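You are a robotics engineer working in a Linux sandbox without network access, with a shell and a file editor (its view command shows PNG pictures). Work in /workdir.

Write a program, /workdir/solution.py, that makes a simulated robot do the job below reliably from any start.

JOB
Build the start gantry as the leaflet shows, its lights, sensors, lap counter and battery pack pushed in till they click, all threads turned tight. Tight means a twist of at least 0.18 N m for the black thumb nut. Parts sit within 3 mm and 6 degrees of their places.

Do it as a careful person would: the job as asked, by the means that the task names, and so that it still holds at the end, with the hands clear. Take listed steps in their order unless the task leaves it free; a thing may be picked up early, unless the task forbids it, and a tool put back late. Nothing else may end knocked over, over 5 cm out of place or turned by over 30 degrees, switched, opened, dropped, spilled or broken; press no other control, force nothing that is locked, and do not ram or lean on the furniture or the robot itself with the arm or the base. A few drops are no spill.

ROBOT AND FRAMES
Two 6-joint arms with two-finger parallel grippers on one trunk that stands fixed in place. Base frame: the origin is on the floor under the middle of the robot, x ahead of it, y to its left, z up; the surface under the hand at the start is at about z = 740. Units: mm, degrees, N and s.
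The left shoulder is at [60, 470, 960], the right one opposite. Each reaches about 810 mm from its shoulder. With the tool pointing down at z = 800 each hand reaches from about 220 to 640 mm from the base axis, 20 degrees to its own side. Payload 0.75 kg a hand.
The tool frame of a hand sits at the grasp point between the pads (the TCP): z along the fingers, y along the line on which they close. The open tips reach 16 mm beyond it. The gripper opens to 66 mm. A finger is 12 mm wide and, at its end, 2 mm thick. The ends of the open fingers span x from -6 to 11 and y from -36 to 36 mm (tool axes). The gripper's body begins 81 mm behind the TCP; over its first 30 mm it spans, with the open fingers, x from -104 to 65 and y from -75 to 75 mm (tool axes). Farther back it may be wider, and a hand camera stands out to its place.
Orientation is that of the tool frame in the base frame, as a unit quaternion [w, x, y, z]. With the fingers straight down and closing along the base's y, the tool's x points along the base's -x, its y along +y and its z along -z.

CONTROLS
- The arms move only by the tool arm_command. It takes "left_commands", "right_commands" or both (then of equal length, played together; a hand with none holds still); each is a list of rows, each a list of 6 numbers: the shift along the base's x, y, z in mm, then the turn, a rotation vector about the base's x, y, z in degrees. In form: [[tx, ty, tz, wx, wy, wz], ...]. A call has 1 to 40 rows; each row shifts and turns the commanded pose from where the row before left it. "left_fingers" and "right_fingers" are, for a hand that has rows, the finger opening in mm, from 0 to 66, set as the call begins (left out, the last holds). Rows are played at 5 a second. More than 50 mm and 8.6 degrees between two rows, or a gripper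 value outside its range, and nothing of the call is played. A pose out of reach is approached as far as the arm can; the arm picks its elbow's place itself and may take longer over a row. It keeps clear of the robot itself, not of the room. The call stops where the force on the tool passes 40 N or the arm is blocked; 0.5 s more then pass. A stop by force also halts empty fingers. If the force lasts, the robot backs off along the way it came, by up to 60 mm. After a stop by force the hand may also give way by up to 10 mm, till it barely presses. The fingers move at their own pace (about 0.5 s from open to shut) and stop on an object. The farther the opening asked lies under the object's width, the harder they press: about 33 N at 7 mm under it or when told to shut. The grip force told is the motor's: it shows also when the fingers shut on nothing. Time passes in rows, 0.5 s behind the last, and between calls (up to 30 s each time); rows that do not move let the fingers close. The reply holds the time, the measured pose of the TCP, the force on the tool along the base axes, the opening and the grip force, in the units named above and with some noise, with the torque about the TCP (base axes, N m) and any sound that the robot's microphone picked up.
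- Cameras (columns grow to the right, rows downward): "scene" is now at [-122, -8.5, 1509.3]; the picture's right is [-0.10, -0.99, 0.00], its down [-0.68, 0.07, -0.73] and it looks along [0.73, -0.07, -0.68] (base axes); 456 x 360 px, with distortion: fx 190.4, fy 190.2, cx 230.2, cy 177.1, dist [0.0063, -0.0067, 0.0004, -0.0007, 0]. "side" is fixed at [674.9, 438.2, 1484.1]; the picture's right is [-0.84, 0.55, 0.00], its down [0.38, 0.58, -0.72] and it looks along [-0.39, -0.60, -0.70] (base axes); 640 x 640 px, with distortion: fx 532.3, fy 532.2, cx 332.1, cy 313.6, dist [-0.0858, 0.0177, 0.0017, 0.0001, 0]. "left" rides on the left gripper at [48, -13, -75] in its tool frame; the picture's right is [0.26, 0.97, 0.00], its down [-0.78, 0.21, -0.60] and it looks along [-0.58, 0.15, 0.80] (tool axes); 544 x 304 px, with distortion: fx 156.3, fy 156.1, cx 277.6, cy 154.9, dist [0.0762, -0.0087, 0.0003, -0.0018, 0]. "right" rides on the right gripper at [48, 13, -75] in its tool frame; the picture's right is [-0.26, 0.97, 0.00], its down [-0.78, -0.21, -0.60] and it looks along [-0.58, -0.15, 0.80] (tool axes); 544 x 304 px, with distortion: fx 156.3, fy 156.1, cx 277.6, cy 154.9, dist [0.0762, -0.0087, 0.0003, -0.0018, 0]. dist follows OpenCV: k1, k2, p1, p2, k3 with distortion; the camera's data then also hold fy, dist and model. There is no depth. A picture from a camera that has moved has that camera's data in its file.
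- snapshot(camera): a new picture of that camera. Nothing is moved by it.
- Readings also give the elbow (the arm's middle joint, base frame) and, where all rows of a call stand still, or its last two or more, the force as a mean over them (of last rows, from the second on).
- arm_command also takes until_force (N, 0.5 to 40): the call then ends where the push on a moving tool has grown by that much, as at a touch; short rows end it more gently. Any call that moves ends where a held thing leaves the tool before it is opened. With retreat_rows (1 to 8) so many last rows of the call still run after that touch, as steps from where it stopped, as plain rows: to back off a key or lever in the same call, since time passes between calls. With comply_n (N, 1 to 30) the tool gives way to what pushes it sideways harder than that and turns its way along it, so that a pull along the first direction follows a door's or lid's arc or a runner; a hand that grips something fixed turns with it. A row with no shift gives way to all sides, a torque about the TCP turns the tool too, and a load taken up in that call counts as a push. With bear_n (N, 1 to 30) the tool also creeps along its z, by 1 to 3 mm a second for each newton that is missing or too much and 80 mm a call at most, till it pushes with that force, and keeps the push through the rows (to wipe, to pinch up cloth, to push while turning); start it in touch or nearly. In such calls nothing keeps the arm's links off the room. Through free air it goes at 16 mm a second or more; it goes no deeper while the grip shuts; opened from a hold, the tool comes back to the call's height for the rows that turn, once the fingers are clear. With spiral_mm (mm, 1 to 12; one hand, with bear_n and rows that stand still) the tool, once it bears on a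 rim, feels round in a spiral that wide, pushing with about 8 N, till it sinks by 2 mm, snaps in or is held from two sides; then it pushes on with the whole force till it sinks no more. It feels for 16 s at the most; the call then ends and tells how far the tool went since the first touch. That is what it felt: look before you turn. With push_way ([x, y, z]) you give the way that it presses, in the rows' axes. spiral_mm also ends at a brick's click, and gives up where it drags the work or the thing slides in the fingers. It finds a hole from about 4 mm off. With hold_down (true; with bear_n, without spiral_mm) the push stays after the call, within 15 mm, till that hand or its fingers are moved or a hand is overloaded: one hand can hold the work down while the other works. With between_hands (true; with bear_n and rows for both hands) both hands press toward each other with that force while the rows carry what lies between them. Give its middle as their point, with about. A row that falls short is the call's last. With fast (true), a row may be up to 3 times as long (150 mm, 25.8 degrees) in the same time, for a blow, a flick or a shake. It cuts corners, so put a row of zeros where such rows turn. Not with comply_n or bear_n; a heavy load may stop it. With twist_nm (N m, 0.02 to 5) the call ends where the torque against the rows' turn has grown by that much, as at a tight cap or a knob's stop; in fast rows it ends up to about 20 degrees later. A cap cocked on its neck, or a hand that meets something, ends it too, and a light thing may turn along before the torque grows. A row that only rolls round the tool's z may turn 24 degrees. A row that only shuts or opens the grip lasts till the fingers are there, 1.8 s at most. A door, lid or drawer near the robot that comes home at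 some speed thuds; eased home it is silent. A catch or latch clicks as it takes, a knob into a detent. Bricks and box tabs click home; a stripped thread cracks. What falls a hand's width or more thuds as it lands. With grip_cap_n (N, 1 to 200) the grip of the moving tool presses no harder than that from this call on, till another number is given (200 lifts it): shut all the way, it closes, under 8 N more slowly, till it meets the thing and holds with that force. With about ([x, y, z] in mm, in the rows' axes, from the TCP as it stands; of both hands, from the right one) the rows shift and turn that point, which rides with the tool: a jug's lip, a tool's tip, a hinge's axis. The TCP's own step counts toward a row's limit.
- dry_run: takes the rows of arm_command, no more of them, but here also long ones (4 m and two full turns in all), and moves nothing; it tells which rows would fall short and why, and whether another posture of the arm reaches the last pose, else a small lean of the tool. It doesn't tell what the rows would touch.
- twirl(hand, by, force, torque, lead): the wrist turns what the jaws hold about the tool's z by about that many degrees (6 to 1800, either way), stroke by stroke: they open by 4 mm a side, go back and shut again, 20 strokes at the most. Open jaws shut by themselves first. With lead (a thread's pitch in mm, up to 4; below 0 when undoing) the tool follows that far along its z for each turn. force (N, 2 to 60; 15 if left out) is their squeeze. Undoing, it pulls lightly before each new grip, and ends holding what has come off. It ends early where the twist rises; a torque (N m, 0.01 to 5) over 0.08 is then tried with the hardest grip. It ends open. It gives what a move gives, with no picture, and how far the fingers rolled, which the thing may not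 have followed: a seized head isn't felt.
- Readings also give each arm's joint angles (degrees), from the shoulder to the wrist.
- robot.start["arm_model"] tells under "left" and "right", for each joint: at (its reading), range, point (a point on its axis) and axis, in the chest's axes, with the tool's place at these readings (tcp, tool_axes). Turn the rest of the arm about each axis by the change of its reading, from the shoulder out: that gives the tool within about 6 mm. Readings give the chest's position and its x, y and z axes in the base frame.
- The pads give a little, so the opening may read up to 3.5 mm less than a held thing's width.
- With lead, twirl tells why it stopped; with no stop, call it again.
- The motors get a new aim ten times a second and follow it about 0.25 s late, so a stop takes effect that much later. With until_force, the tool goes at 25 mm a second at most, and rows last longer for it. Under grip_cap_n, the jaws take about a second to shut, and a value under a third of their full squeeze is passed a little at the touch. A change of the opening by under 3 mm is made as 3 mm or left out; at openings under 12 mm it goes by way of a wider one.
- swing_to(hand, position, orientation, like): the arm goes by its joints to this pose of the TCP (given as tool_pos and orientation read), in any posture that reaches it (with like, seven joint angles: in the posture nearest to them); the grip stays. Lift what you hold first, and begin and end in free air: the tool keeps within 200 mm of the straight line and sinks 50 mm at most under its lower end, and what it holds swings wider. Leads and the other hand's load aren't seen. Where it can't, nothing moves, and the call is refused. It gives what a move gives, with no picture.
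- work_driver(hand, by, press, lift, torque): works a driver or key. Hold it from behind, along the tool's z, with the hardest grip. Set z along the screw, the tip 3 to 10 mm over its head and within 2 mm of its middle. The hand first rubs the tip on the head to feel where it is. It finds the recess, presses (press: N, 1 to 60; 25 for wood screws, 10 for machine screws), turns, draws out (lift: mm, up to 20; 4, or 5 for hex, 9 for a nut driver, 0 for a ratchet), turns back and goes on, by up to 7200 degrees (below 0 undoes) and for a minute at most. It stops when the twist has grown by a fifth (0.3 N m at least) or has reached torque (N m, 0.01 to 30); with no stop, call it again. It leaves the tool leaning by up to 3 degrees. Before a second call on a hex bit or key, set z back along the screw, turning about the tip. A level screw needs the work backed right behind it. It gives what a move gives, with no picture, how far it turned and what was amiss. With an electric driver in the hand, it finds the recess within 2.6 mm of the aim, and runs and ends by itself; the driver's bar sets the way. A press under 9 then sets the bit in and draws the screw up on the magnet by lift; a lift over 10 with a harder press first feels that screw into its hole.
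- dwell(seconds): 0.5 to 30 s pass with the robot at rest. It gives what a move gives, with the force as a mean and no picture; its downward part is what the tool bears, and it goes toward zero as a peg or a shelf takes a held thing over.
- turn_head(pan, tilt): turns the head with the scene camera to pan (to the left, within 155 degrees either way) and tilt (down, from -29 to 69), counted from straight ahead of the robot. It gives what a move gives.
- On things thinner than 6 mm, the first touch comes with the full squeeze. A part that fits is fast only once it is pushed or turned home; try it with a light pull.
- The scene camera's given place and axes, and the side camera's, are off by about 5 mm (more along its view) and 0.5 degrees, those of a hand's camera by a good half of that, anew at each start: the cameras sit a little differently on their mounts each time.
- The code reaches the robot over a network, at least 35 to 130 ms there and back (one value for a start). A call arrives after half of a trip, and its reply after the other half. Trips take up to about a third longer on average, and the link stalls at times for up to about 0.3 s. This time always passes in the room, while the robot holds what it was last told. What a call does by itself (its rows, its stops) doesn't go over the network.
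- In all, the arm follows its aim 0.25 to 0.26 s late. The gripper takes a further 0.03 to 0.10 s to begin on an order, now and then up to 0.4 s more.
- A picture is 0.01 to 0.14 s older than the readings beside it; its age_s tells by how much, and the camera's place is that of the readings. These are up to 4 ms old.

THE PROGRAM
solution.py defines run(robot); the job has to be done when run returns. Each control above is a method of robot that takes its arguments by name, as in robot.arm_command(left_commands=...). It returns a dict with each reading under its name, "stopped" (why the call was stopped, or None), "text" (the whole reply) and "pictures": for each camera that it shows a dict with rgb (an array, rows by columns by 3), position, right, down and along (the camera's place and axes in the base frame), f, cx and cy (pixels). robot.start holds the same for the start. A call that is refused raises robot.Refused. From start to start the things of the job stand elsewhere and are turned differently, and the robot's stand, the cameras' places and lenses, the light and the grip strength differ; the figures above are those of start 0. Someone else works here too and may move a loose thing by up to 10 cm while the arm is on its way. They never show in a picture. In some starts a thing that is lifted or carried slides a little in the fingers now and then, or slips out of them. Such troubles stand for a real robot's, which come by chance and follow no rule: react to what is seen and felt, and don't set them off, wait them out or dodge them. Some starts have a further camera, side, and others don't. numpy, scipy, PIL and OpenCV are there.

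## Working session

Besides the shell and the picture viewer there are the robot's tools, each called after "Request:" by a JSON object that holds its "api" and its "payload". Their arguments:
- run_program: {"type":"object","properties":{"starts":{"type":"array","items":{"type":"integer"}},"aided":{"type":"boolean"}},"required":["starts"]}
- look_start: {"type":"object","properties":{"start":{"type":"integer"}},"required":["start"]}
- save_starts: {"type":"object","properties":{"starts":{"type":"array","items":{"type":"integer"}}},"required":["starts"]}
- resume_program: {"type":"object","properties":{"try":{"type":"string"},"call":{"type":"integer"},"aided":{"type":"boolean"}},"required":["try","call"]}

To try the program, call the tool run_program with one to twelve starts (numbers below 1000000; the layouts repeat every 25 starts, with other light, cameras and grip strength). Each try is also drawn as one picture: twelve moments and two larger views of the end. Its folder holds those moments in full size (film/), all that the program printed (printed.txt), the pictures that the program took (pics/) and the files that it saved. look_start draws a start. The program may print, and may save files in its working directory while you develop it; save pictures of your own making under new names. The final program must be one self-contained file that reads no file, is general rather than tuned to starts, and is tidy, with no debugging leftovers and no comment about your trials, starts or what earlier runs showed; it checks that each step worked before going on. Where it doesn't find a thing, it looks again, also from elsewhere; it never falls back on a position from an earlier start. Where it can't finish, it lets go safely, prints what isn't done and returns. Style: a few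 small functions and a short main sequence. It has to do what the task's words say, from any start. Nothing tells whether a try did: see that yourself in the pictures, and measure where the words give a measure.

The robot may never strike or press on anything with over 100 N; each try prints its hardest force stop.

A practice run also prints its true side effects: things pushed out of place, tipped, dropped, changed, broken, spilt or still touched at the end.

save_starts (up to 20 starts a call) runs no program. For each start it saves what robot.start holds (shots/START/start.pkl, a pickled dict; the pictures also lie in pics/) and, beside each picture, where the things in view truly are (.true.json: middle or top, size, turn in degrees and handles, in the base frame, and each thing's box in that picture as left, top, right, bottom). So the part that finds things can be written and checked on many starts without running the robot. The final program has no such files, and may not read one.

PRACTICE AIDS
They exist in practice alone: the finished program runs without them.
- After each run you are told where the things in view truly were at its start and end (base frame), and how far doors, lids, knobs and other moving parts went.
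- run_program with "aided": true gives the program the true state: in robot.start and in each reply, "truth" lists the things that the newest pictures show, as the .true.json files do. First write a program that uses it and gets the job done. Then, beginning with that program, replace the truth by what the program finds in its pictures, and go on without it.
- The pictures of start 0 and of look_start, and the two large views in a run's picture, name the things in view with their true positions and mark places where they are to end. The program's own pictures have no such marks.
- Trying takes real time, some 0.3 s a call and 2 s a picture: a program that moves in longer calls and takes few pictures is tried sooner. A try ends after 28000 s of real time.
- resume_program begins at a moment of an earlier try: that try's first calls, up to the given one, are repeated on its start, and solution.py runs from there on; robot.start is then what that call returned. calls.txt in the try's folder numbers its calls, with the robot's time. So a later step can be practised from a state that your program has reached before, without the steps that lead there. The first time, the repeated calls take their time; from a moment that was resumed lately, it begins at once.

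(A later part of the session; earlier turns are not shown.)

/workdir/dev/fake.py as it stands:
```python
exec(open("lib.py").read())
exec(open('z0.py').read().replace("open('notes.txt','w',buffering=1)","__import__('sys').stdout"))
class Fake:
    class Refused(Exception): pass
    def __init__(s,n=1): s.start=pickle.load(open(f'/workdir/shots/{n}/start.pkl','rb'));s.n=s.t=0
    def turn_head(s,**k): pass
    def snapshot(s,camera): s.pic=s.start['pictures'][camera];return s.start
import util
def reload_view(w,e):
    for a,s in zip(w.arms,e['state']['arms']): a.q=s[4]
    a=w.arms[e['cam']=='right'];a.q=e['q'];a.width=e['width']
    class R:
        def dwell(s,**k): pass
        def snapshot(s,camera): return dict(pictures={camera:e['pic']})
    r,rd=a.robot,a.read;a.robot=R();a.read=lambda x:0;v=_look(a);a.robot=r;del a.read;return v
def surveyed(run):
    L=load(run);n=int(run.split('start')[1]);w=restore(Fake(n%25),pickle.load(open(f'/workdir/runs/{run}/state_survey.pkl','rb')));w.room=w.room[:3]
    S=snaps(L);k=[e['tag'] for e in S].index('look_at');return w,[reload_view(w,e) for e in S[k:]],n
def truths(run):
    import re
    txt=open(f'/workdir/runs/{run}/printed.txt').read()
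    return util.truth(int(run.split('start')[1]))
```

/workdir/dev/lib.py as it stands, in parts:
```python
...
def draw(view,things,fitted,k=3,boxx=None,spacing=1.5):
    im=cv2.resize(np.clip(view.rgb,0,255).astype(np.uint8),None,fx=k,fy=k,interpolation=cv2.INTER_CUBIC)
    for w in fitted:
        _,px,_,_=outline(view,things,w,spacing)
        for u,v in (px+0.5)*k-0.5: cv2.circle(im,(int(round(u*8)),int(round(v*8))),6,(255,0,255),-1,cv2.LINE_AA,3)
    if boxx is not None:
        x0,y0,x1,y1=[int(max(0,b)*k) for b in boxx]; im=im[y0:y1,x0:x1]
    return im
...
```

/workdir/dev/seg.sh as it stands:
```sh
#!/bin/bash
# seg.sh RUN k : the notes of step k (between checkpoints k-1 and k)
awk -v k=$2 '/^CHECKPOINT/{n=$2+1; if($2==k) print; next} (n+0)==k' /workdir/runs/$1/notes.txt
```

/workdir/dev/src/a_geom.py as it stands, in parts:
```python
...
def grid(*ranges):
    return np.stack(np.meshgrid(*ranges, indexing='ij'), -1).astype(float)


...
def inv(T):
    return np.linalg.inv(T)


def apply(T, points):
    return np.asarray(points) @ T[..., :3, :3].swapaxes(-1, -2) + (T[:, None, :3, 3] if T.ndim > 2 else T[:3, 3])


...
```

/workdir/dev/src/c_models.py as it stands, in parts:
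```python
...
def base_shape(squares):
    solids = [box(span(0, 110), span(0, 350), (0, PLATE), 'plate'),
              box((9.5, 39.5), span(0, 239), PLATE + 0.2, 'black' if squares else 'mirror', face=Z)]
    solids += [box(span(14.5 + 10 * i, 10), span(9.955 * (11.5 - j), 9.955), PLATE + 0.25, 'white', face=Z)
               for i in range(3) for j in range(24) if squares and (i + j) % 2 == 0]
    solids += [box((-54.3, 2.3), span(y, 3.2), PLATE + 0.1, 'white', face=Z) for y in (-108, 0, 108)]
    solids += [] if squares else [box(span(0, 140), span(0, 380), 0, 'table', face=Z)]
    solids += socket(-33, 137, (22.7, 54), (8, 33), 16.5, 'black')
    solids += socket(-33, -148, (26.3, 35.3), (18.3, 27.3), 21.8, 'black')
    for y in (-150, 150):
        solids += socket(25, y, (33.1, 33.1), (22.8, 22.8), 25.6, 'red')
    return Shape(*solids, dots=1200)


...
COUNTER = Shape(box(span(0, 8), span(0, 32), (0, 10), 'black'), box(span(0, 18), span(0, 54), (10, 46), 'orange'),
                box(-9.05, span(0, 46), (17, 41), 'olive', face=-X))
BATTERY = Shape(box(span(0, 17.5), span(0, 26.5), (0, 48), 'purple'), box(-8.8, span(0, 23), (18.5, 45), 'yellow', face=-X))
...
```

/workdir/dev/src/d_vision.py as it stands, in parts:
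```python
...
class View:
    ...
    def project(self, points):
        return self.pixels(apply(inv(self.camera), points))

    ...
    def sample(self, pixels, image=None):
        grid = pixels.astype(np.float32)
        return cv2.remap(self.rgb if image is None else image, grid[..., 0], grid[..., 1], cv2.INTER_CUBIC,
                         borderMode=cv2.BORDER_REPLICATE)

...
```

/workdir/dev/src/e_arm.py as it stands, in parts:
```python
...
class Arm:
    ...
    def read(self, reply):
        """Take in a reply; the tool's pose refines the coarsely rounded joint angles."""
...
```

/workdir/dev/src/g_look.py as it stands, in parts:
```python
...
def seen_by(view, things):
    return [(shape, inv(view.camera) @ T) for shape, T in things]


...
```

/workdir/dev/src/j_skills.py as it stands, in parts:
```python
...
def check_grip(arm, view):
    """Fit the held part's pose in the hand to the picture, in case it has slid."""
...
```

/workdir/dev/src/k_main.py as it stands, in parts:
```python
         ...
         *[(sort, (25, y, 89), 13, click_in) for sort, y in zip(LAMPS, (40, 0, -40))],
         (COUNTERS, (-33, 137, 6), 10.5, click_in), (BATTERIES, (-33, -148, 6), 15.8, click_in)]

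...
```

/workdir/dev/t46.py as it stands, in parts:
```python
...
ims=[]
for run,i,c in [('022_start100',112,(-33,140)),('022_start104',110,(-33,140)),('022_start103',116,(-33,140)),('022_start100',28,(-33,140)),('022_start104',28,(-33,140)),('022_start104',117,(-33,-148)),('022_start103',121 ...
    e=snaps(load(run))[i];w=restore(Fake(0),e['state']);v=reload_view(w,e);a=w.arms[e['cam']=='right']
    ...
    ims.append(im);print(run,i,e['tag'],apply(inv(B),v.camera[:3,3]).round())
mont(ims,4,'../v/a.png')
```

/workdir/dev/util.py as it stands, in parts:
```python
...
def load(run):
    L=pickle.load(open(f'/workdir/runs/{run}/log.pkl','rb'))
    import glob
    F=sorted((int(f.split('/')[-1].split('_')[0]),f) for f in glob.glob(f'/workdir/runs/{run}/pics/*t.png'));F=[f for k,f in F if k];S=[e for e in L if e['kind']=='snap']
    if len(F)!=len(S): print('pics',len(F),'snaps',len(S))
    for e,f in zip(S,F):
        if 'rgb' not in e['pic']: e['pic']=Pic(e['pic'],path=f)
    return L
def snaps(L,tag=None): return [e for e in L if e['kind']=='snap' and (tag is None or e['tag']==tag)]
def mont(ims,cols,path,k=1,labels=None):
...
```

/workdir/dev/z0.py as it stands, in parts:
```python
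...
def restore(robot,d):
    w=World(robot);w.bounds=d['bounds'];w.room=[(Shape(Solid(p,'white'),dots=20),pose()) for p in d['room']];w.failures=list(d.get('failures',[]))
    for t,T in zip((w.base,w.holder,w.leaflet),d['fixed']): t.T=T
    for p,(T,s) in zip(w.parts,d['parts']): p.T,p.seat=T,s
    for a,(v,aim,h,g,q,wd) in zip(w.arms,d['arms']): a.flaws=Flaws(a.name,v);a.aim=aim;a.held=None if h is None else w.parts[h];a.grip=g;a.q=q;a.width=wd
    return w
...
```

View /workdir/v/a.png

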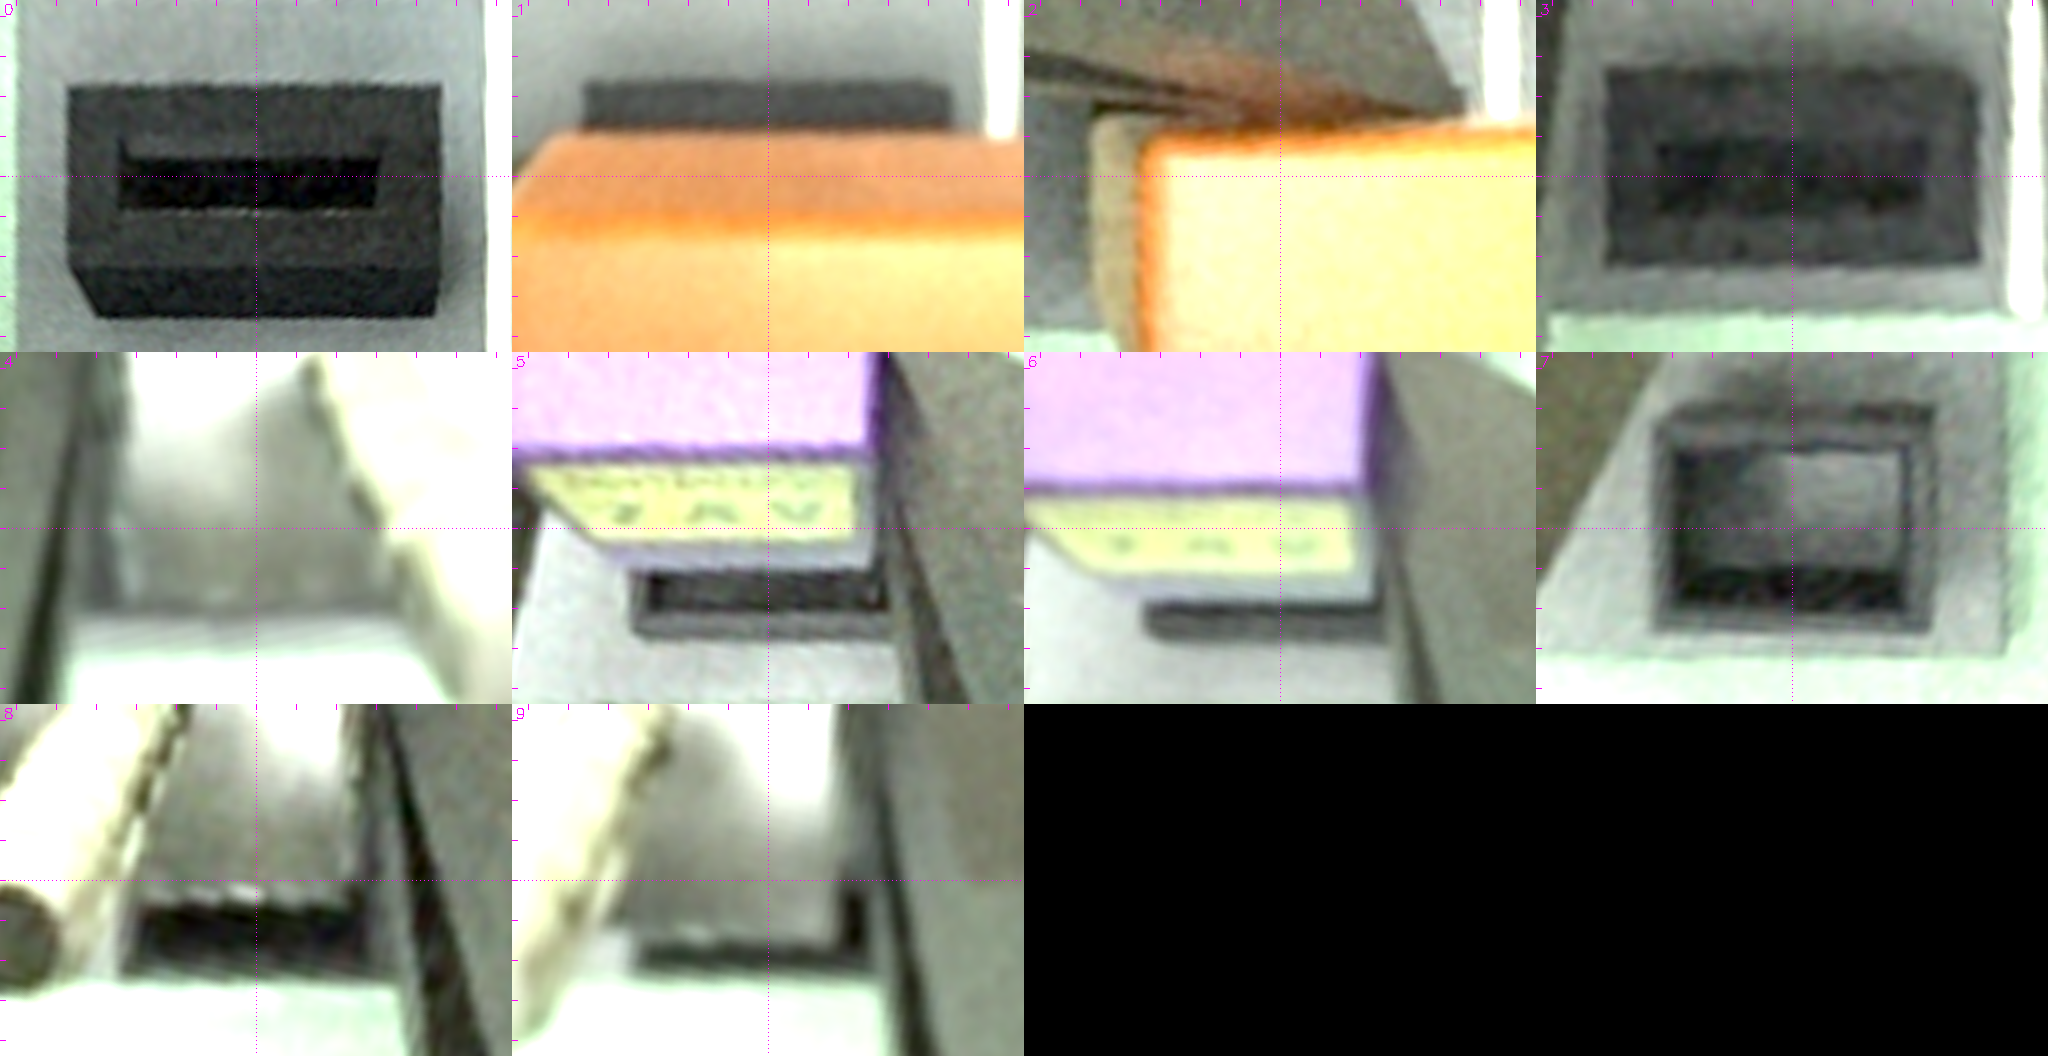

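```bash
cd /workdir/dev; sed -i "s/socket(-33, 137, (22.7, 54), (8, 33), 16.5, 'black')/socket(-33, 140, (22.8, 46.8), (8.8, 32.8), 16.5, 'black')/; s/box(-9.05, span(0, 46), (17, 41), 'olive', face=-X)/box(-9.05, span(0, 50), (18, 44), 'olive', face=-X)/" src/c_models.py; sed -i 's/(-33, 137, 6)/(-33, 140, 6)/' src/k_main.py
cat > t47.py <<'E'
exec(open("fake.py").read())
def NOTE(*a): print(*a)
ims=[]
for run in ('022_start100','022_start103','022_start104'):
  S=snaps(load(run))
  for i,e in enumerate(S):
    st=e['state']['arms'][e['cam']=='right']
    if st[2]==1 and (S[i-1]['tag']=='pick'):
        w=restore(Fake(0),e['state']);v=reload_view(w,e);a=w.arms[e['cam']=='right'];check_grip(a,v);check_grip(a,v);T=a.held.T
        c=apply(inv(T),v.camera[:3,3]);print(run,i,c.round(),a.width)
        G=grid(-9*np.sign(-c[0]),-np.arange(-32,32,.125),np.arange(50,-4,-.125))[0].swapaxes(0,1)
        im=np.clip(255*(np.maximum(v.sample(v.project(apply(T,G))),0)/200)**0.8,0,255).astype(np.uint8)
        for y in(-27,-25,25,27): im[::4,int(256+8*y)]=(255,0,255)
        for z in(10,18,44,46): im[int(8*(50-z)),::4]=(255,0,255)
        ims.append(im);ims.append(draw(v,seen_by(v,[(COUNTER,T)])+v.fingers,[0],3,(190,50,360,200),2.5))
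mont(ims,4,'../v/a.png')
E
python t47.py; ./seg.sh 022_start100 4 | grep -v -E "^ *(#|settle|then|gantry|grip)" | cut -c1-110 | tail -48
```

```text
  grip [0.36, 0.26] [-0.63 -0.3   1.58  0.12 -4.28 -0.19]
  grip [0.37, 0.23] [-0.08 -0.1   0.41 -0.05 -0.22  0.05]
022_start100 110 [107. -11.  41.] 53.1
  grip [0.41, -0.01] [-0.92  0.42 -1.22  0.28 -2.33 -0.01]
  grip [0.41, 0.06] [ 0.01  0.01 -0.03  0.08 -0.04  0.04]
022_start100 112 [-75. -12.  76.] 52.9
  grip [0.27, 0.15] [-1.26 -0.39  1.16 -0.19 -1.23 -0.6 ]
  grip [0.21, 0.14] [-0.13 -0.22  0.4  -0.27 -0.24 -0.26]
022_start103 114 [101.   6.  39.] 44.8
  grip [0.72, 0.17] [-0.36  0.4  -0.83 -0.21 -1.6  -0.01]
  grip [0.77, 0.62] [-0.19  1.33  3.53 -1.25 -0.17 -1.39]
022_start103 116 [ 10.  41. 120.] 16.8
  grip [0.41, 0.31] [-0.94 -0.47  2.28  0.16 -0.45 -0.29]
  grip [0.44, 0.34] [-0.11 -0.1   0.31  0.04  0.2   0.04]
022_start104 108 [105. -13.  34.] 52.8
  grip [0.56, 0.02] [-0.16  0.55  0.91  0.08 -0.2   0.19]
  grip [0.52, 0.01] [-0.24  0.29  0.45  0.09  0.18  0.12]
022_start104 110 [ 25.  15. 120.] 52.8
plan thumb nut 0.28 left 25.80 None
  aim [-0.6, 0.9, 28.9] 28.96 [0.3, 0.2, 0.1] [-8.3, 11.3, -0.3]
  aim [-0.4, 0.4, 7.1] 7.08 [-0.1, 0.1, 0.3] [-1.6, 2.3, 1.8]
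  probe [-0.3, -0.7, 0.4, 0.2, -0.3, -0.2] [5.5, -6.6, 6.4]
  aim [0.4, -0.7, -2.0] -1.93 [0.2, -0.1, -0.2] [4.7, -6.7, 5.5]
  first stroke 7
  turned 0.03 24.80 [9.1, -9.3, -3.3] [-2.1, 2.0, -0.1, 0.3, 0.2, 0.1]
tighten left 20.00 13
  turned 0.04 24.80 [-11.6, 9.4, -2.9] [0.8, 2.1, 0.1, -0.0, 0.2, 0.4]
  turned 0.01 24.40 [-11.2, 9.5, -3.5] [-0.5, 3.5, -0.6, -0.1, -0.2, 0.4]
  turned 0.05 24.40 [-12.5, 9.9, -1.1] [-0.4, 3.2, 1.1, -0.0, -0.1, 0.1]
  turned 0.03 24.40 [-10.5, 10.2, -0.2] [1.0, 1.6, 2.1, -0.3, -0.1, 0.2]
  turned 0.01 24.30 [-12.0, 9.3, 0.7] [-0.1, 2.4, 0.5, -0.0, -0.1, 0.0]
  turned 0.01 24.40 [-7.6, 6.9, 0.2] [1.1, 1.9, 1.9, -0.4, -0.5, 0.2]
  turned -0.04 24.30 [-3.3, 2.6, 0.2] [0.1, 3.1, 0.0, 0.0, -0.1, 0.3]
  turned 0.03 24.30 [-11.1, 9.1, -1.1] [0.4, 2.7, 1.4, -0.2, -0.3, -0.1]
  turned 0.01 24.30 [-11.0, 7.6, -0.9] [-0.5, 1.5, 1.9, -0.2, -0.4, 0.0]
  turned 0.06 24.30 [-11.7, 8.4, -1.1] [1.0, 3.1, 0.4, 0.1, -0.2, 0.2]
  turned 0.04 24.30 [-10.6, 8.2, 0.9] [0.1, 2.8, 1.0, -0.2, -0.3, -0.1]
  turned 0.06 24.30 [-11.3, 8.8, -0.2] [0.1, 3.8, 1.4, -0.2, -0.5, 0.1]
  turned 0.05 24.30 [-11.3, 9.7, 1.1] [0.9, 4.1, 1.7, -0.2, -0.3, 0.3]
  turned 0.08 24.30 [-10.8, 9.0, -0.3] [0.4, 2.8, 2.0, -0.4, -0.4, -0.1]
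  turned 0.03 24.30 [-10.7, 8.8, -0.2] [0.5, 2.2, 2.1, -0.4, -0.4, -0.1]
  turned 0.02 24.30 [-11.6, 10.2, 0.1] [0.6, 3.0, 2.1, -0.2, -0.2, 0.0]
  turned 0.03 24.30 [-11.2, 9.4, -0.3] [0.8, 2.9, 2.4, -0.3, -0.3, -0.0]
  turned 0.04 24.10 [-10.4, 8.0, -0.6] [0.2, 4.6, 1.8, -0.1, -0.3, 0.1]
  turned 0.07 24.30 [-10.3, 8.0, 0.4] [0.9, 3.9, 1.1, -0.3, -0.3, 0.0]
  turned 0.03 24.30 [-10.3, 8.2, 0.7] [0.5, 2.7, 1.7, -0.4, -0.2, -0.2]
  turned 0.02 24.10 [-5.0, 3.9, 0.4] [0.4, 4.1, 1.3, -0.3, -0.3, 0.0]
  turned -0.01 24.30 [-10.1, 8.1, 0.0] [0.5, 3.5, 1.6, -0.3, -0.2, 0.0]
  turned 0.05 24.30 [-10.4, 8.5, 0.5] [-1.0, 4.2, 1.5, -0.2, -0.6, -0.2]
  turned -0.27 24.30 [-11.8, 9.3, 0.6] [0.8, 4.3, 2.5, -0.6, 0.4, 1.8]
      || stopped in row 12 (left hand): the held thing left the tool; the commanded pose is now the measured o
  stopped 0.02 0.00 [10.0, -7.0, 1.5]
  step -0.00 0.00 [-13.6, 16.6, 1.3]
  step 0.08 0.00 [-13.5, 16.0, 0.6]
  step 0.04 0.00 [-13.4, 15.4, 0.5]
  step 0.03 0.00 [-12.4, 15.0, 0.4]
      || stopped in row 4 (left hand): the torque grew by the amount asked; the commanded pose is now the meas
  stopped 0.08 24.80 [-11.2, 11.2, -2.2]
  step -0.25 24.90 [13.0, -13.3, 0.9]
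  step -0.21 24.90 [12.2, -13.2, -0.6]
  step -0.12 24.80 [11.9, -14.3, -1.4]
  step -0.06 24.40 [12.2, -13.4, -0.5]
  step -0.15 24.30 [12.0, -14.2, -1.4]
  step -0.25 24.30 [12.2, -12.7, -1.6]
  step -0.37 24.30 [10.4, -12.3, -2.0]
CHECKPOINT 4 call 445 t 861.40 cpu 80
```

View /workdir/v/a.png

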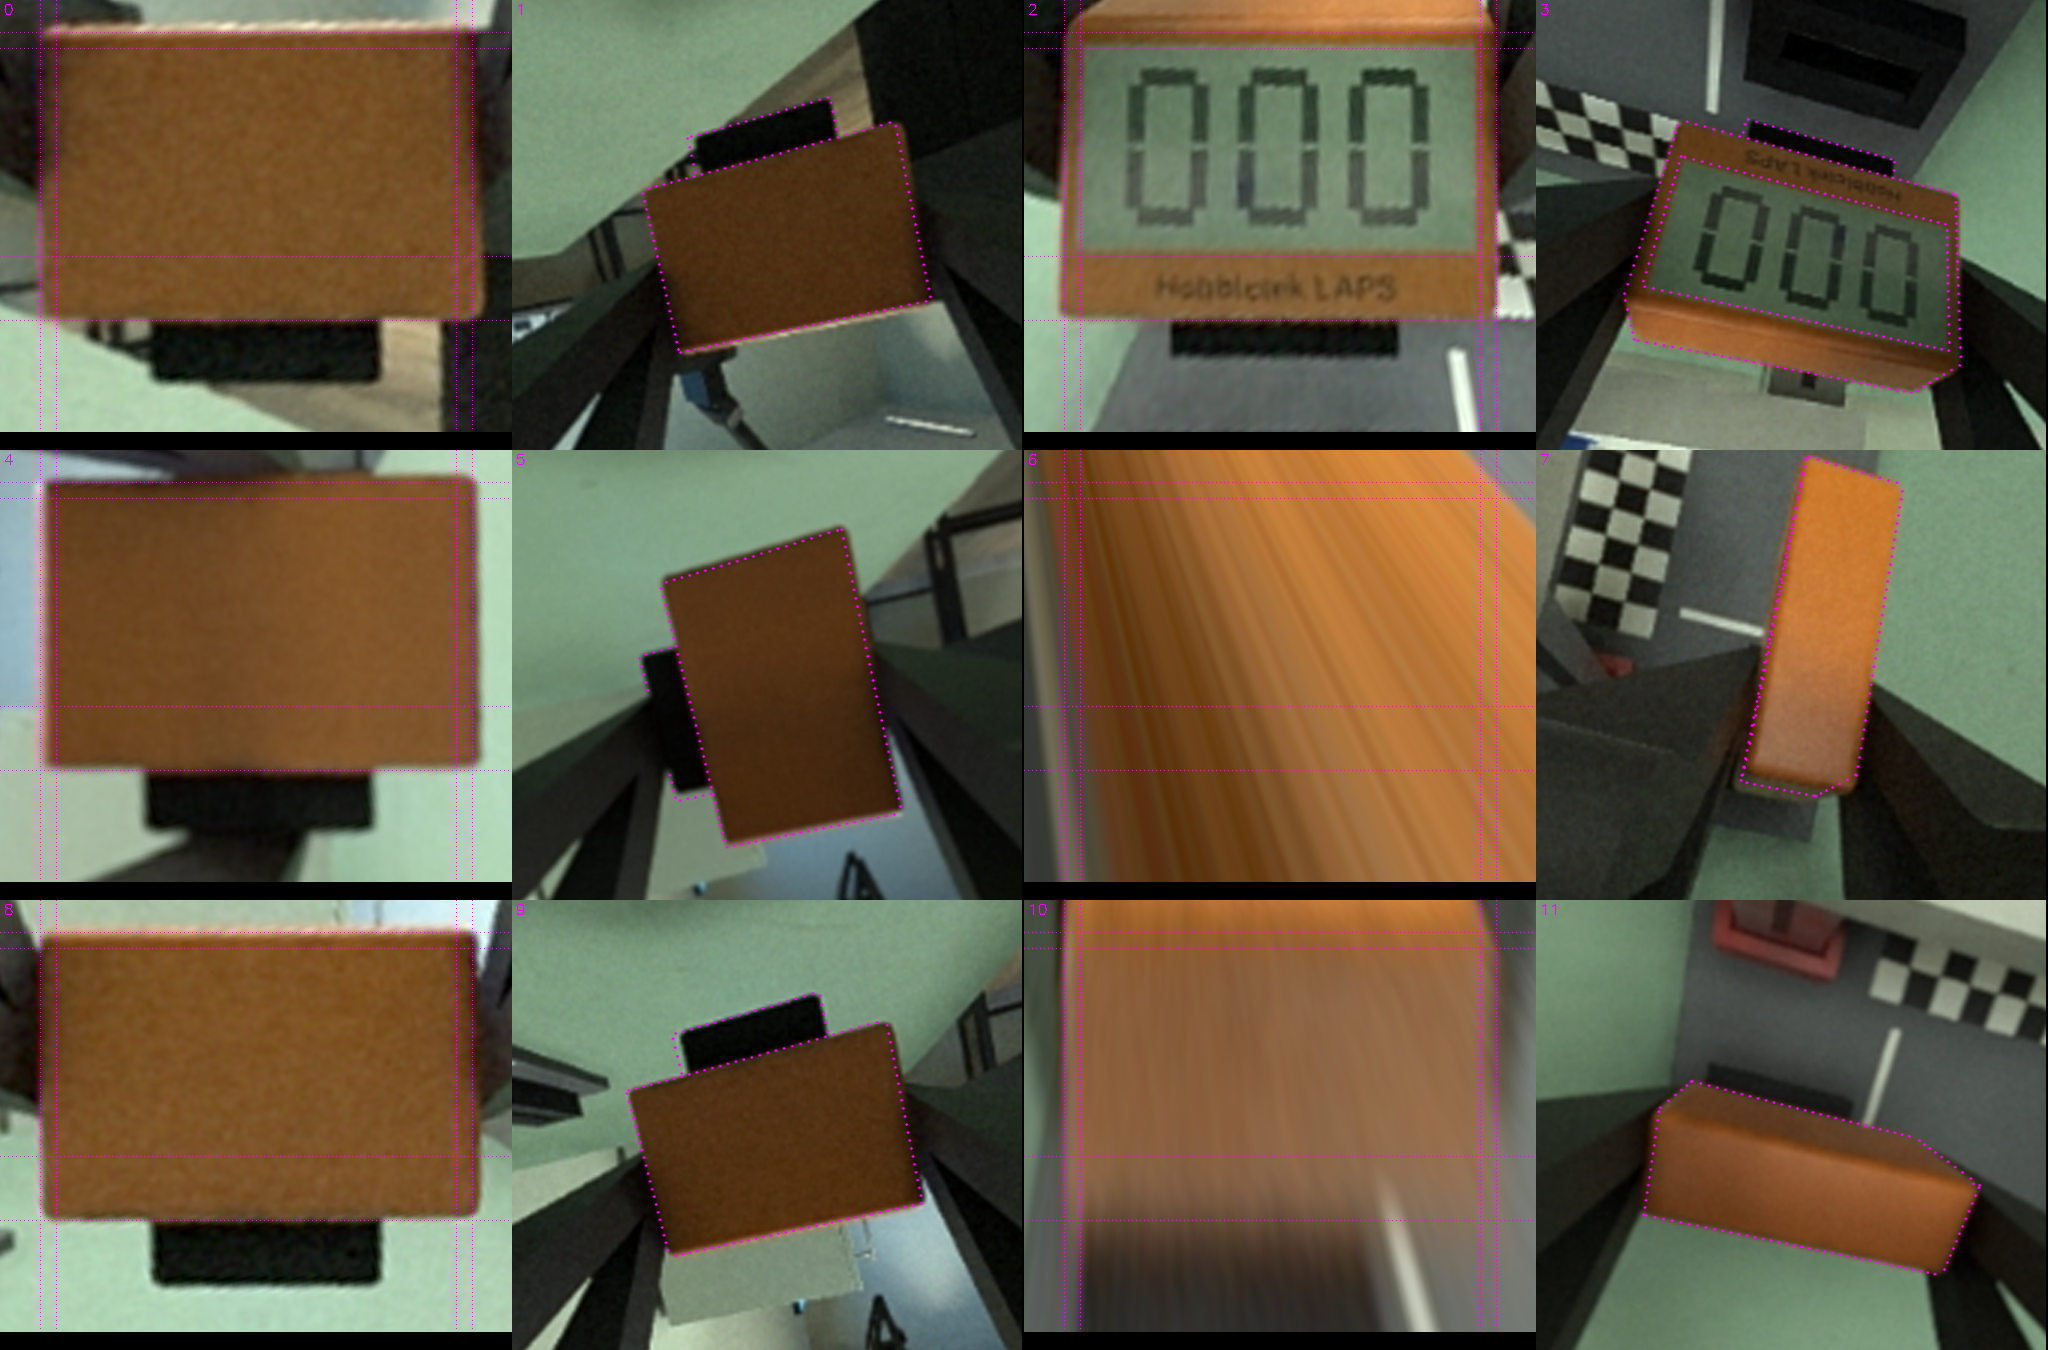

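```bash
cd /workdir/dev; wc -l src/*; cat src/j_skills.py
```

```text
   77 src/a_geom.py
  107 src/b_shapes.py
  100 src/c_models.py
  231 src/d_vision.py
  166 src/e_arm.py
  182 src/f_world.py
  142 src/g_look.py
  175 src/h_find.py
  120 src/i_plan.py
  317 src/j_skills.py
   78 src/k_main.py
 1695 total


# ---------------------------------------------------------------- fine moves

def joints_for(arm, tools):
    path = arm.flaws.joints(tools)
    if not np.isfinite(path).all():
        raise Trouble('a place is out of reach')
    return path


def approach(arm, tool, height):
    take_turn(arm)
    arm.trim, arm.trims = 0, 0
    travel(arm, raised(tool, height))


def settle(arm, tool, tries=2):
    """Bring the tool to a pose from above, each joint with a run-up that makes its friction known, and trim off the miss."""
    shares = np.array([1, 1, 1, 0.75, 0.5, 0.3, 0.15, 0, 0])[:, None]
    path = joints_for(arm, raised(tool, 11 * shares))
    arm.way = np.where(path[-1] - path[0] > -0.05, 1, -1)
    path -= shares * arm.way * np.maximum(0.35 - np.abs(path[-1] - path[0]), 0)
    for _ in range(tries):
        arm.play(arm.eased(path, np.outer(np.sign(np.arange(len(path)) - 1.5), arm.way)) + arm.trim)
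        miss = difference(tool, arm.tool)
        NOTE('    settle', miss)
        arm.trim = np.clip(arm.trim + (path[-1] - arm.q) / (arm.trims + 1.15), -1.5, 1.5)
        arm.trims = min(arm.trims + 1, 2)
        if (np.abs(miss) < [0.5, 0.5, 1.5, 0.6, 0.6, 0.4]).all():
            break


def sink(arm, start, end):
    """Go on from a settled pose to a lower one."""
    step = difference(end, start)
    count = int(np.linalg.norm(step[:3]) / 2.5) + 1
    path = joints_for(arm, nudged(start, np.outer(np.r_[np.arange(1, count + 1) / count, 1], step)))
    arm.play(arm.eased(path, arm.way) + arm.trim)


def wiggle(arm, tool, twist):
    """Go round a pose in a small spiral, twisting to and fro by that many degrees, and come back to it."""
    phases = np.radians(np.arange(0, 810, 45))
    sizes = np.r_[np.linspace(1, 2.4, len(phases) - 2), 1, 0]
    steps = np.outer(np.cos(phases), [1, 0, 0, 0, 0, 0]) + np.outer(np.sin(phases), [0, 1, 0, 0, 0, 0])
    steps[:, 5] = twist / 2 * np.sin(1.5 * phases)
    path = joints_for(arm, nudged(tool, sizes[:, None] * steps))
    ways = np.sign(np.diff(path, axis=0, prepend=path[-1:]))
    ways[:, 1], ways[-1] = arm.way[1], arm.way
    arm.play(arm.eased(path, ways) + arm.trim)


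def best_spin(arm, part, T, grip, width):
    """Of the poses that look like T, the one in which the part is best reached with this grip."""
    poses = T @ part.sort.spins
    return poses[effort(arm, shifted(poses, Z) @ inv(grip), width + SLACK, arm.world.obstacles(part)).argmin()]


# ---------------------------------------------------------------- taking and setting down

def pick(arm, part, grip, width):
    """Take the part with that grip, after a last look at it."""
    world, sort = arm.world, part.sort
    part.T = best_spin(arm, part, part.T, grip, width)
    take_turn(arm)
    arm.fingers(min(width + 24, 66), 1)
    approach(arm, part.T @ inv(grip), 45)
    view = look(arm)
    view.explain(seen_by(view, world.things(part)) + view.fingers)
    T, agreement = polish(world, part, part.T, [view])
    score, seen = match(part.shape, T[None], [view])
    T = min(T @ sort.spins, key=lambda spun: np.abs(spun - part.T)[:3, :3].sum())
    NOTE('pick', sort.name, arm.name, 'lean', angle((T @ inv(grip))[:3, 2], -Z), agreement, score[0] / (seen[0] + 1), difference(T @ pose(part.shape.middle), part.T @ pose(part.shape.middle)))
    if agreement < 0.3 or score[0] < 0:
        raise Lost(part)
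    part.T, tool = T, T @ inv(grip)
    world.failures.append(tool)
    arm.fingers(width + SLACK, 1)
    settle(arm, raised(tool, 24))
    sink(arm, raised(tool, 24), tool)
    NOTE('  miss', difference(tool, arm.tool))
    if np.linalg.norm(difference(tool, arm.tool)[:3]) > 5:
        raise Lost(part)
    arm.fingers(0, 5)
    NOTE('  width', arm.width, width)
    if abs(arm.width + 1 - width) > 3.5:
        arm.fingers(width + SLACK)
        raise Lost(part)
    world.failures.pop()
    arm.held, arm.grip = part, pinched(inv(arm.tool) @ part.T, grip)
    glide(arm, shifted(arm.tool, 45 * Z), 8)


def pinched(found, planned):
    """The grip that results when the fingers square up and centre a part that they found at that pose."""
    turn = align(found[:3, :3] @ planned[1, :3], Y)
    held = inv(planned) @ [*(TIPS - 7 * Z), 1]
    return pose((found @ held)[:3] * [1, 0, 1] - turn @ found[:3, :3] @ held[:3], turn @ found[:3, :3])


def check_grip(arm, view):
    """Fit the held part's pose in the hand to the picture, in case it has slid."""
    world, part, pads = arm.world, arm.held, arm.tool @ pose(TIPS - 7 * Z)
    steps = grid(np.arange(-8, 9, 2), 0, np.arange(-8, 11, 2), 0, np.arange(-30, 31, 5), 0).reshape(-1, 6)
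    poses = pads @ nudged(pose(), steps) @ inv(pads) @ arm.tool @ arm.grip
    results = []
    for T, fee in [(arm.tool @ arm.grip, 0), (poses[match(part.shape, poses, [view], 2)[0].argmax()], 0.1)]:
        part.T = T
        motion, agreement = fit(world, [part], [view], pads, [1.5, 0.4, 1.5, 0.6, 2.5, 0.6], (5, 3, 2))
        results.append((agreement - fee, motion @ T))
    NOTE('  grip', [round(float(r[0]), 2) for r in results], difference(inv(pads) @ max(results, key=lambda result: result[0])[1] @ inv(arm.grip) @ pose(TIPS - 7 * Z), pose()))
    part.T = max(results, key=lambda result: result[0])[1]
    arm.grip = inv(arm.tool) @ part.T


def let_go(arm):
    """Stop pushing, open the fingers and draw them away."""
    arm.play(arm.eased(arm.q[None].repeat(2, 0)))
    arm.held.T, arm.held = arm.tool @ arm.grip, None
    arm.fingers(arm.width + 1 + SLACK, 4)
    glide(arm, raised(arm.tool, 35), 7)


def set_down(arm, T):
    """Put the held part on the table."""
    part = arm.held
    T = best_spin(arm, part, T, arm.grip, arm.width)
    approach(arm, T @ inv(arm.grip), 30)
    check_grip(arm, look(arm))
    tool = T @ inv(arm.grip)
    settle(arm, raised(tool, 7), 1)
    sink(arm, raised(tool, 7), raised(tool, -3))
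    NOTE('  down', difference(arm.tool, tool))
    let_go(arm)
    part.T = T


# ---------------------------------------------------------------- putting in

def sight_gantry(arm, view, place):
    """The base's pose as this picture shows it, at its best round that place on it."""
    world = arm.world
    beams = [part for part in world.parts if part.seat is not None and part.sort is BEAMS]
    held = [(arm.held.shape, arm.tool @ arm.grip)] if arm.held else []
    frame = pose(apply(world.base.T, place))
    motion, agreement = fit(world, [world.base] + beams, [view], frame, [4, 4, 2, 0.5, 0.5, 1.5], (7, 4, 2, 2), held)
    NOTE('  gantry', agreement, difference(motion @ frame, frame))
    if agreement < 0.4:
        raise Lost(world.base)
    if beams:
        camera, view.camera = view.camera, inv(motion) @ view.camera
        held = [(shape, inv(motion) @ T) for shape, T in held]
        spread = [1.5, 1.5, 0.3, 0.05, 0.05, 0.4]
        second, agreement = fit(world, beams if place[2] > 70 else [world.base], [view], frame, spread, (3, 2), held)
        NOTE('    then', agreement, difference(second @ frame, frame))
        view.camera, motion = camera, motion @ second
    base = motion @ world.base.T
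    world.move_base(base, place)
    return base


def take_aim(arm, seat):
    """From a new picture: the held part's pose when it is in the seat, and how far above that its foot still is."""
    view = look(arm)
    check_grip(arm, view)
    goal, feet = sight_gantry(arm, view, seat[:3, 3]) @ seat, arm.held.shape.points
    misses = (apply(arm.held.T, feet) - apply(goal, feet))[feet[:, 2] < 0.5]
    NOTE('  aim', misses.mean(0), misses[:, 2].max(), difference(arm.held.T, goal)[3:], arm.force)
    return goal, misses[:, 2].max()


def enter(arm, seat, depth):
    """Feel the held part's foot into the seat, which is that deep. Returns the tool's poses: now, and with the part home."""
    approach(arm, arm.world.base.T @ seat @ inv(arm.grip), depth + 25)
    goal, _ = take_aim(arm, seat)
    twist = 0.5 if arm.held.sort is BEAMS else 2.0 * (len(arm.held.sort.spins) <= 4)
    for offset in [0 * X, 0 * X, *[1.5 * level(azimuth) for azimuth in (0, 180, 90, 270)]]:
        settle(arm, shifted(goal, (depth + 4) * Z + offset) @ inv(arm.grip))
        goal, _ = take_aim(arm, seat)
        above = shifted(goal, (depth + 4) * Z + offset) @ inv(arm.grip)
        if np.abs(difference(above, arm.tool)[[0, 1, 5]] / [1, 1, 0.5]).max() > 0.6:
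            settle(arm, above)
        probe = shifted(above, -10.5 * Z)
        sink(arm, above, probe)
        NOTE('  probe', difference(arm.tool, probe), arm.force)
        if arm.tool[2, 3] - probe[2, 3] > 2.5 or arm.held.sort is BEAMS:
            wiggle(arm, probe, twist)
            NOTE('  wiggled', difference(arm.tool, probe), arm.force)
        goal, gap = take_aim(arm, seat)
        if gap < depth - 2:
            return probe, goal @ inv(arm.grip)
    arm.world.failures.append(goal @ inv(arm.grip))
    raise Trouble(f'the {arm.held.sort.name} does not go in')


def leave(arm, seat):
    """Let go of the held part, which is in its seat."""
    part = arm.held
    part.seat = seat
    let_go(arm)
    part.T = arm.world.base.T @ seat


def slide_in(arm, seat, depth):
    """Put in a part that goes home by its weight."""
    seat = inv(arm.world.base.T) @ best_spin(arm, arm.held, arm.world.base.T @ seat, arm.grip, arm.width)
    probe, home = enter(arm, seat, depth)
    for level in np.r_[np.arange(depth - 13, 2, -7), -2]:
        sink(arm, probe, shifted(home, level * Z))
        probe = shifted(home, level * Z)
        NOTE('  feed', level, difference(arm.tool, probe), arm.force)
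        if arm.tool[2, 3] - probe[2, 3] > 4:
            wiggle(arm, probe, 0.5)
            NOTE('  wiggled', difference(arm.tool, probe), arm.force)
    if take_aim(arm, seat)[1] > 3:
        NOTE('** not home')
    part = arm.held
    leave(arm, seat)
    view = look(arm)
    base = sight_gantry(arm, view, seat[:3, 3])
    motion, agreement = fit(arm.world, [part], [view], part.T, [1.5, 1.5, 3, 1.5, 1.5, 1.5])
    NOTE('  left', agreement, difference(motion @ part.T, base @ seat))


def click_in(arm, seat, depth):
    """Put in a part and push it, harder and harder, till it clicks."""
    seat = inv(arm.world.base.T) @ best_spin(arm, arm.held, arm.world.base.T @ seat, arm.grip, arm.width)
    probe, home = enter(arm, seat, depth)
    clicks = arm.clicks
    sink(arm, probe, home)
    NOTE('  home', difference(arm.tool, home), arm.force)
    q = joints_for(arm, home)
    give = -GIVE * np.degrees(jacobian(arm.side, q[0], (home @ arm.grip)[:3, 3])[2]) / 1000
    for force in range(6, 40, 5):
        if arm.clicks > clicks or arm.force[2] > 33:
            break
        arm.play(arm.eased(q, arm.way) + arm.trim + np.outer([force - 2, force, force], give))
        NOTE('  push', force, difference(arm.tool, home), arm.force)
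    if arm.clicks == clicks:
        NOTE('** no click')
        arm.play(arm.eased(arm.q[None].repeat(2, 0)))
        take_aim(arm, seat)
    leave(arm, seat)


# ---------------------------------------------------------------- the nuts

TIGHT = 0.27  # N m on the wrist, its own friction included


def stroke(arm, T, grip):
    """The turns of the nut, step by step, along the longest clockwise stroke that the hand can make with this grip."""
    turns = pose(R=rot(np.outer(np.arange(0, -720, -7.5), Z)))
    q = arm.flaws.joints(T @ turns @ inv(grip))
    things = arm.world.obstacles(*[part for part in arm.world.parts if part.seat is not None])
    free = strain(q) + risk(arm, np.nan_to_num(q), 26 + SLACK, things, 12) < 1.3
    free[1:] &= np.abs(np.diff(q, axis=0)).max(1) < 20
    lengths = np.zeros(len(free) + 1, int)
    for i in reversed(range(len(free))):
        lengths[i] = free[i] * (lengths[i + 1] + 1)
    return turns[lengths.argmax():][:np.clip(lengths.max(), 1, 38)]


def start_nut(arm, seat, depth):
    """Set the held nut on its stud and turn it on as far as the hand can."""
    turns = stroke(arm, arm.world.base.T @ seat, arm.grip)
    _, home = enter(arm, seat @ turns[0], depth)
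    tools = shifted(home, -1.5 * Z) @ arm.grip @ inv(turns[0]) @ turns @ inv(arm.grip)
    NOTE('  first stroke', len(turns))
    twist(arm, tools)
    leave(arm, shifted(seat, -3.5 * Z))


def twist(arm, tools):
    """Turn the gripped nut along these poses of the tool. Returns whether it has become tight."""
    path = joints_for(arm, tools)
    try:
        arm.follow(path, twist_nm=0.15)
        NOTE('  turned', arm.moment @ arm.tool[:3, 2], arm.width, arm.force, difference(arm.tool, tools[-1]))
        return False
    except Stopped as e:
        NOTE('  stopped', arm.moment @ arm.tool[:3, 2], arm.width, arm.force)
        rest = path[np.abs(path - arm.q).sum(1).argmin():][:9]
    for q in (rest[1:, None] * [[0.5], [1]] + rest[:-1, None] * [[0.5], [0]]).reshape(-1, 6):
        arm.follow(q[None])
        NOTE('  step', arm.moment @ arm.tool[:3, 2], arm.width, arm.force)
        if abs(arm.moment @ arm.tool[:3, 2]) > TIGHT:
            arm.play(arm.eased(arm.q[None].repeat(2, 0)))
            return True
    return False


def tighten(world, nut):
    """Turn a nut down its stud, stroke by stroke, till it is tight."""
    grips = [inv(pose(9.5 * Z, aimed(0, lean)) @ pose(8 * Z - TIPS)) for lean in (0, 10, -10, 20, -20, 30, -30)]
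    arm, grip, turns = max(((arm, grip, stroke(arm, nut.T, grip)) for arm in world.arms for grip in grips),
                           key=lambda way: len(way[2]) * way[1][2, 2] ** 10)
    NOTE('tighten', arm.name, angle(grip[2, :3], -Z), len(turns))
    take_turn(arm)
    arm.fingers(26 + SLACK + 2, 1)
    approach(arm, nut.T @ turns[0] @ inv(grip), 25)
    for _ in range(500 // len(turns)):
        tools = sight_gantry(arm, look(arm), nut.seat[:3, 3]) @ nut.seat @ turns @ inv(grip)
        glide(arm, tools[0], 6)
        arm.fingers(0, 4)
        if abs(arm.width - 25) > 3:
            nut.seat = None
            arm.fingers(26 + SLACK + 2)
            raise Lost(nut)
        tight = twist(arm, tools)
        arm.fingers(26 + SLACK + 2)
        if tight:
            return glide(arm, raised(arm.tool, 35), 7)
        back = joints_for(arm, tools)[::-1]
        arm.follow(back[np.abs(back - arm.q).sum(1).argmin():])
    raise Trouble('the thumb nut does not get tight')
```

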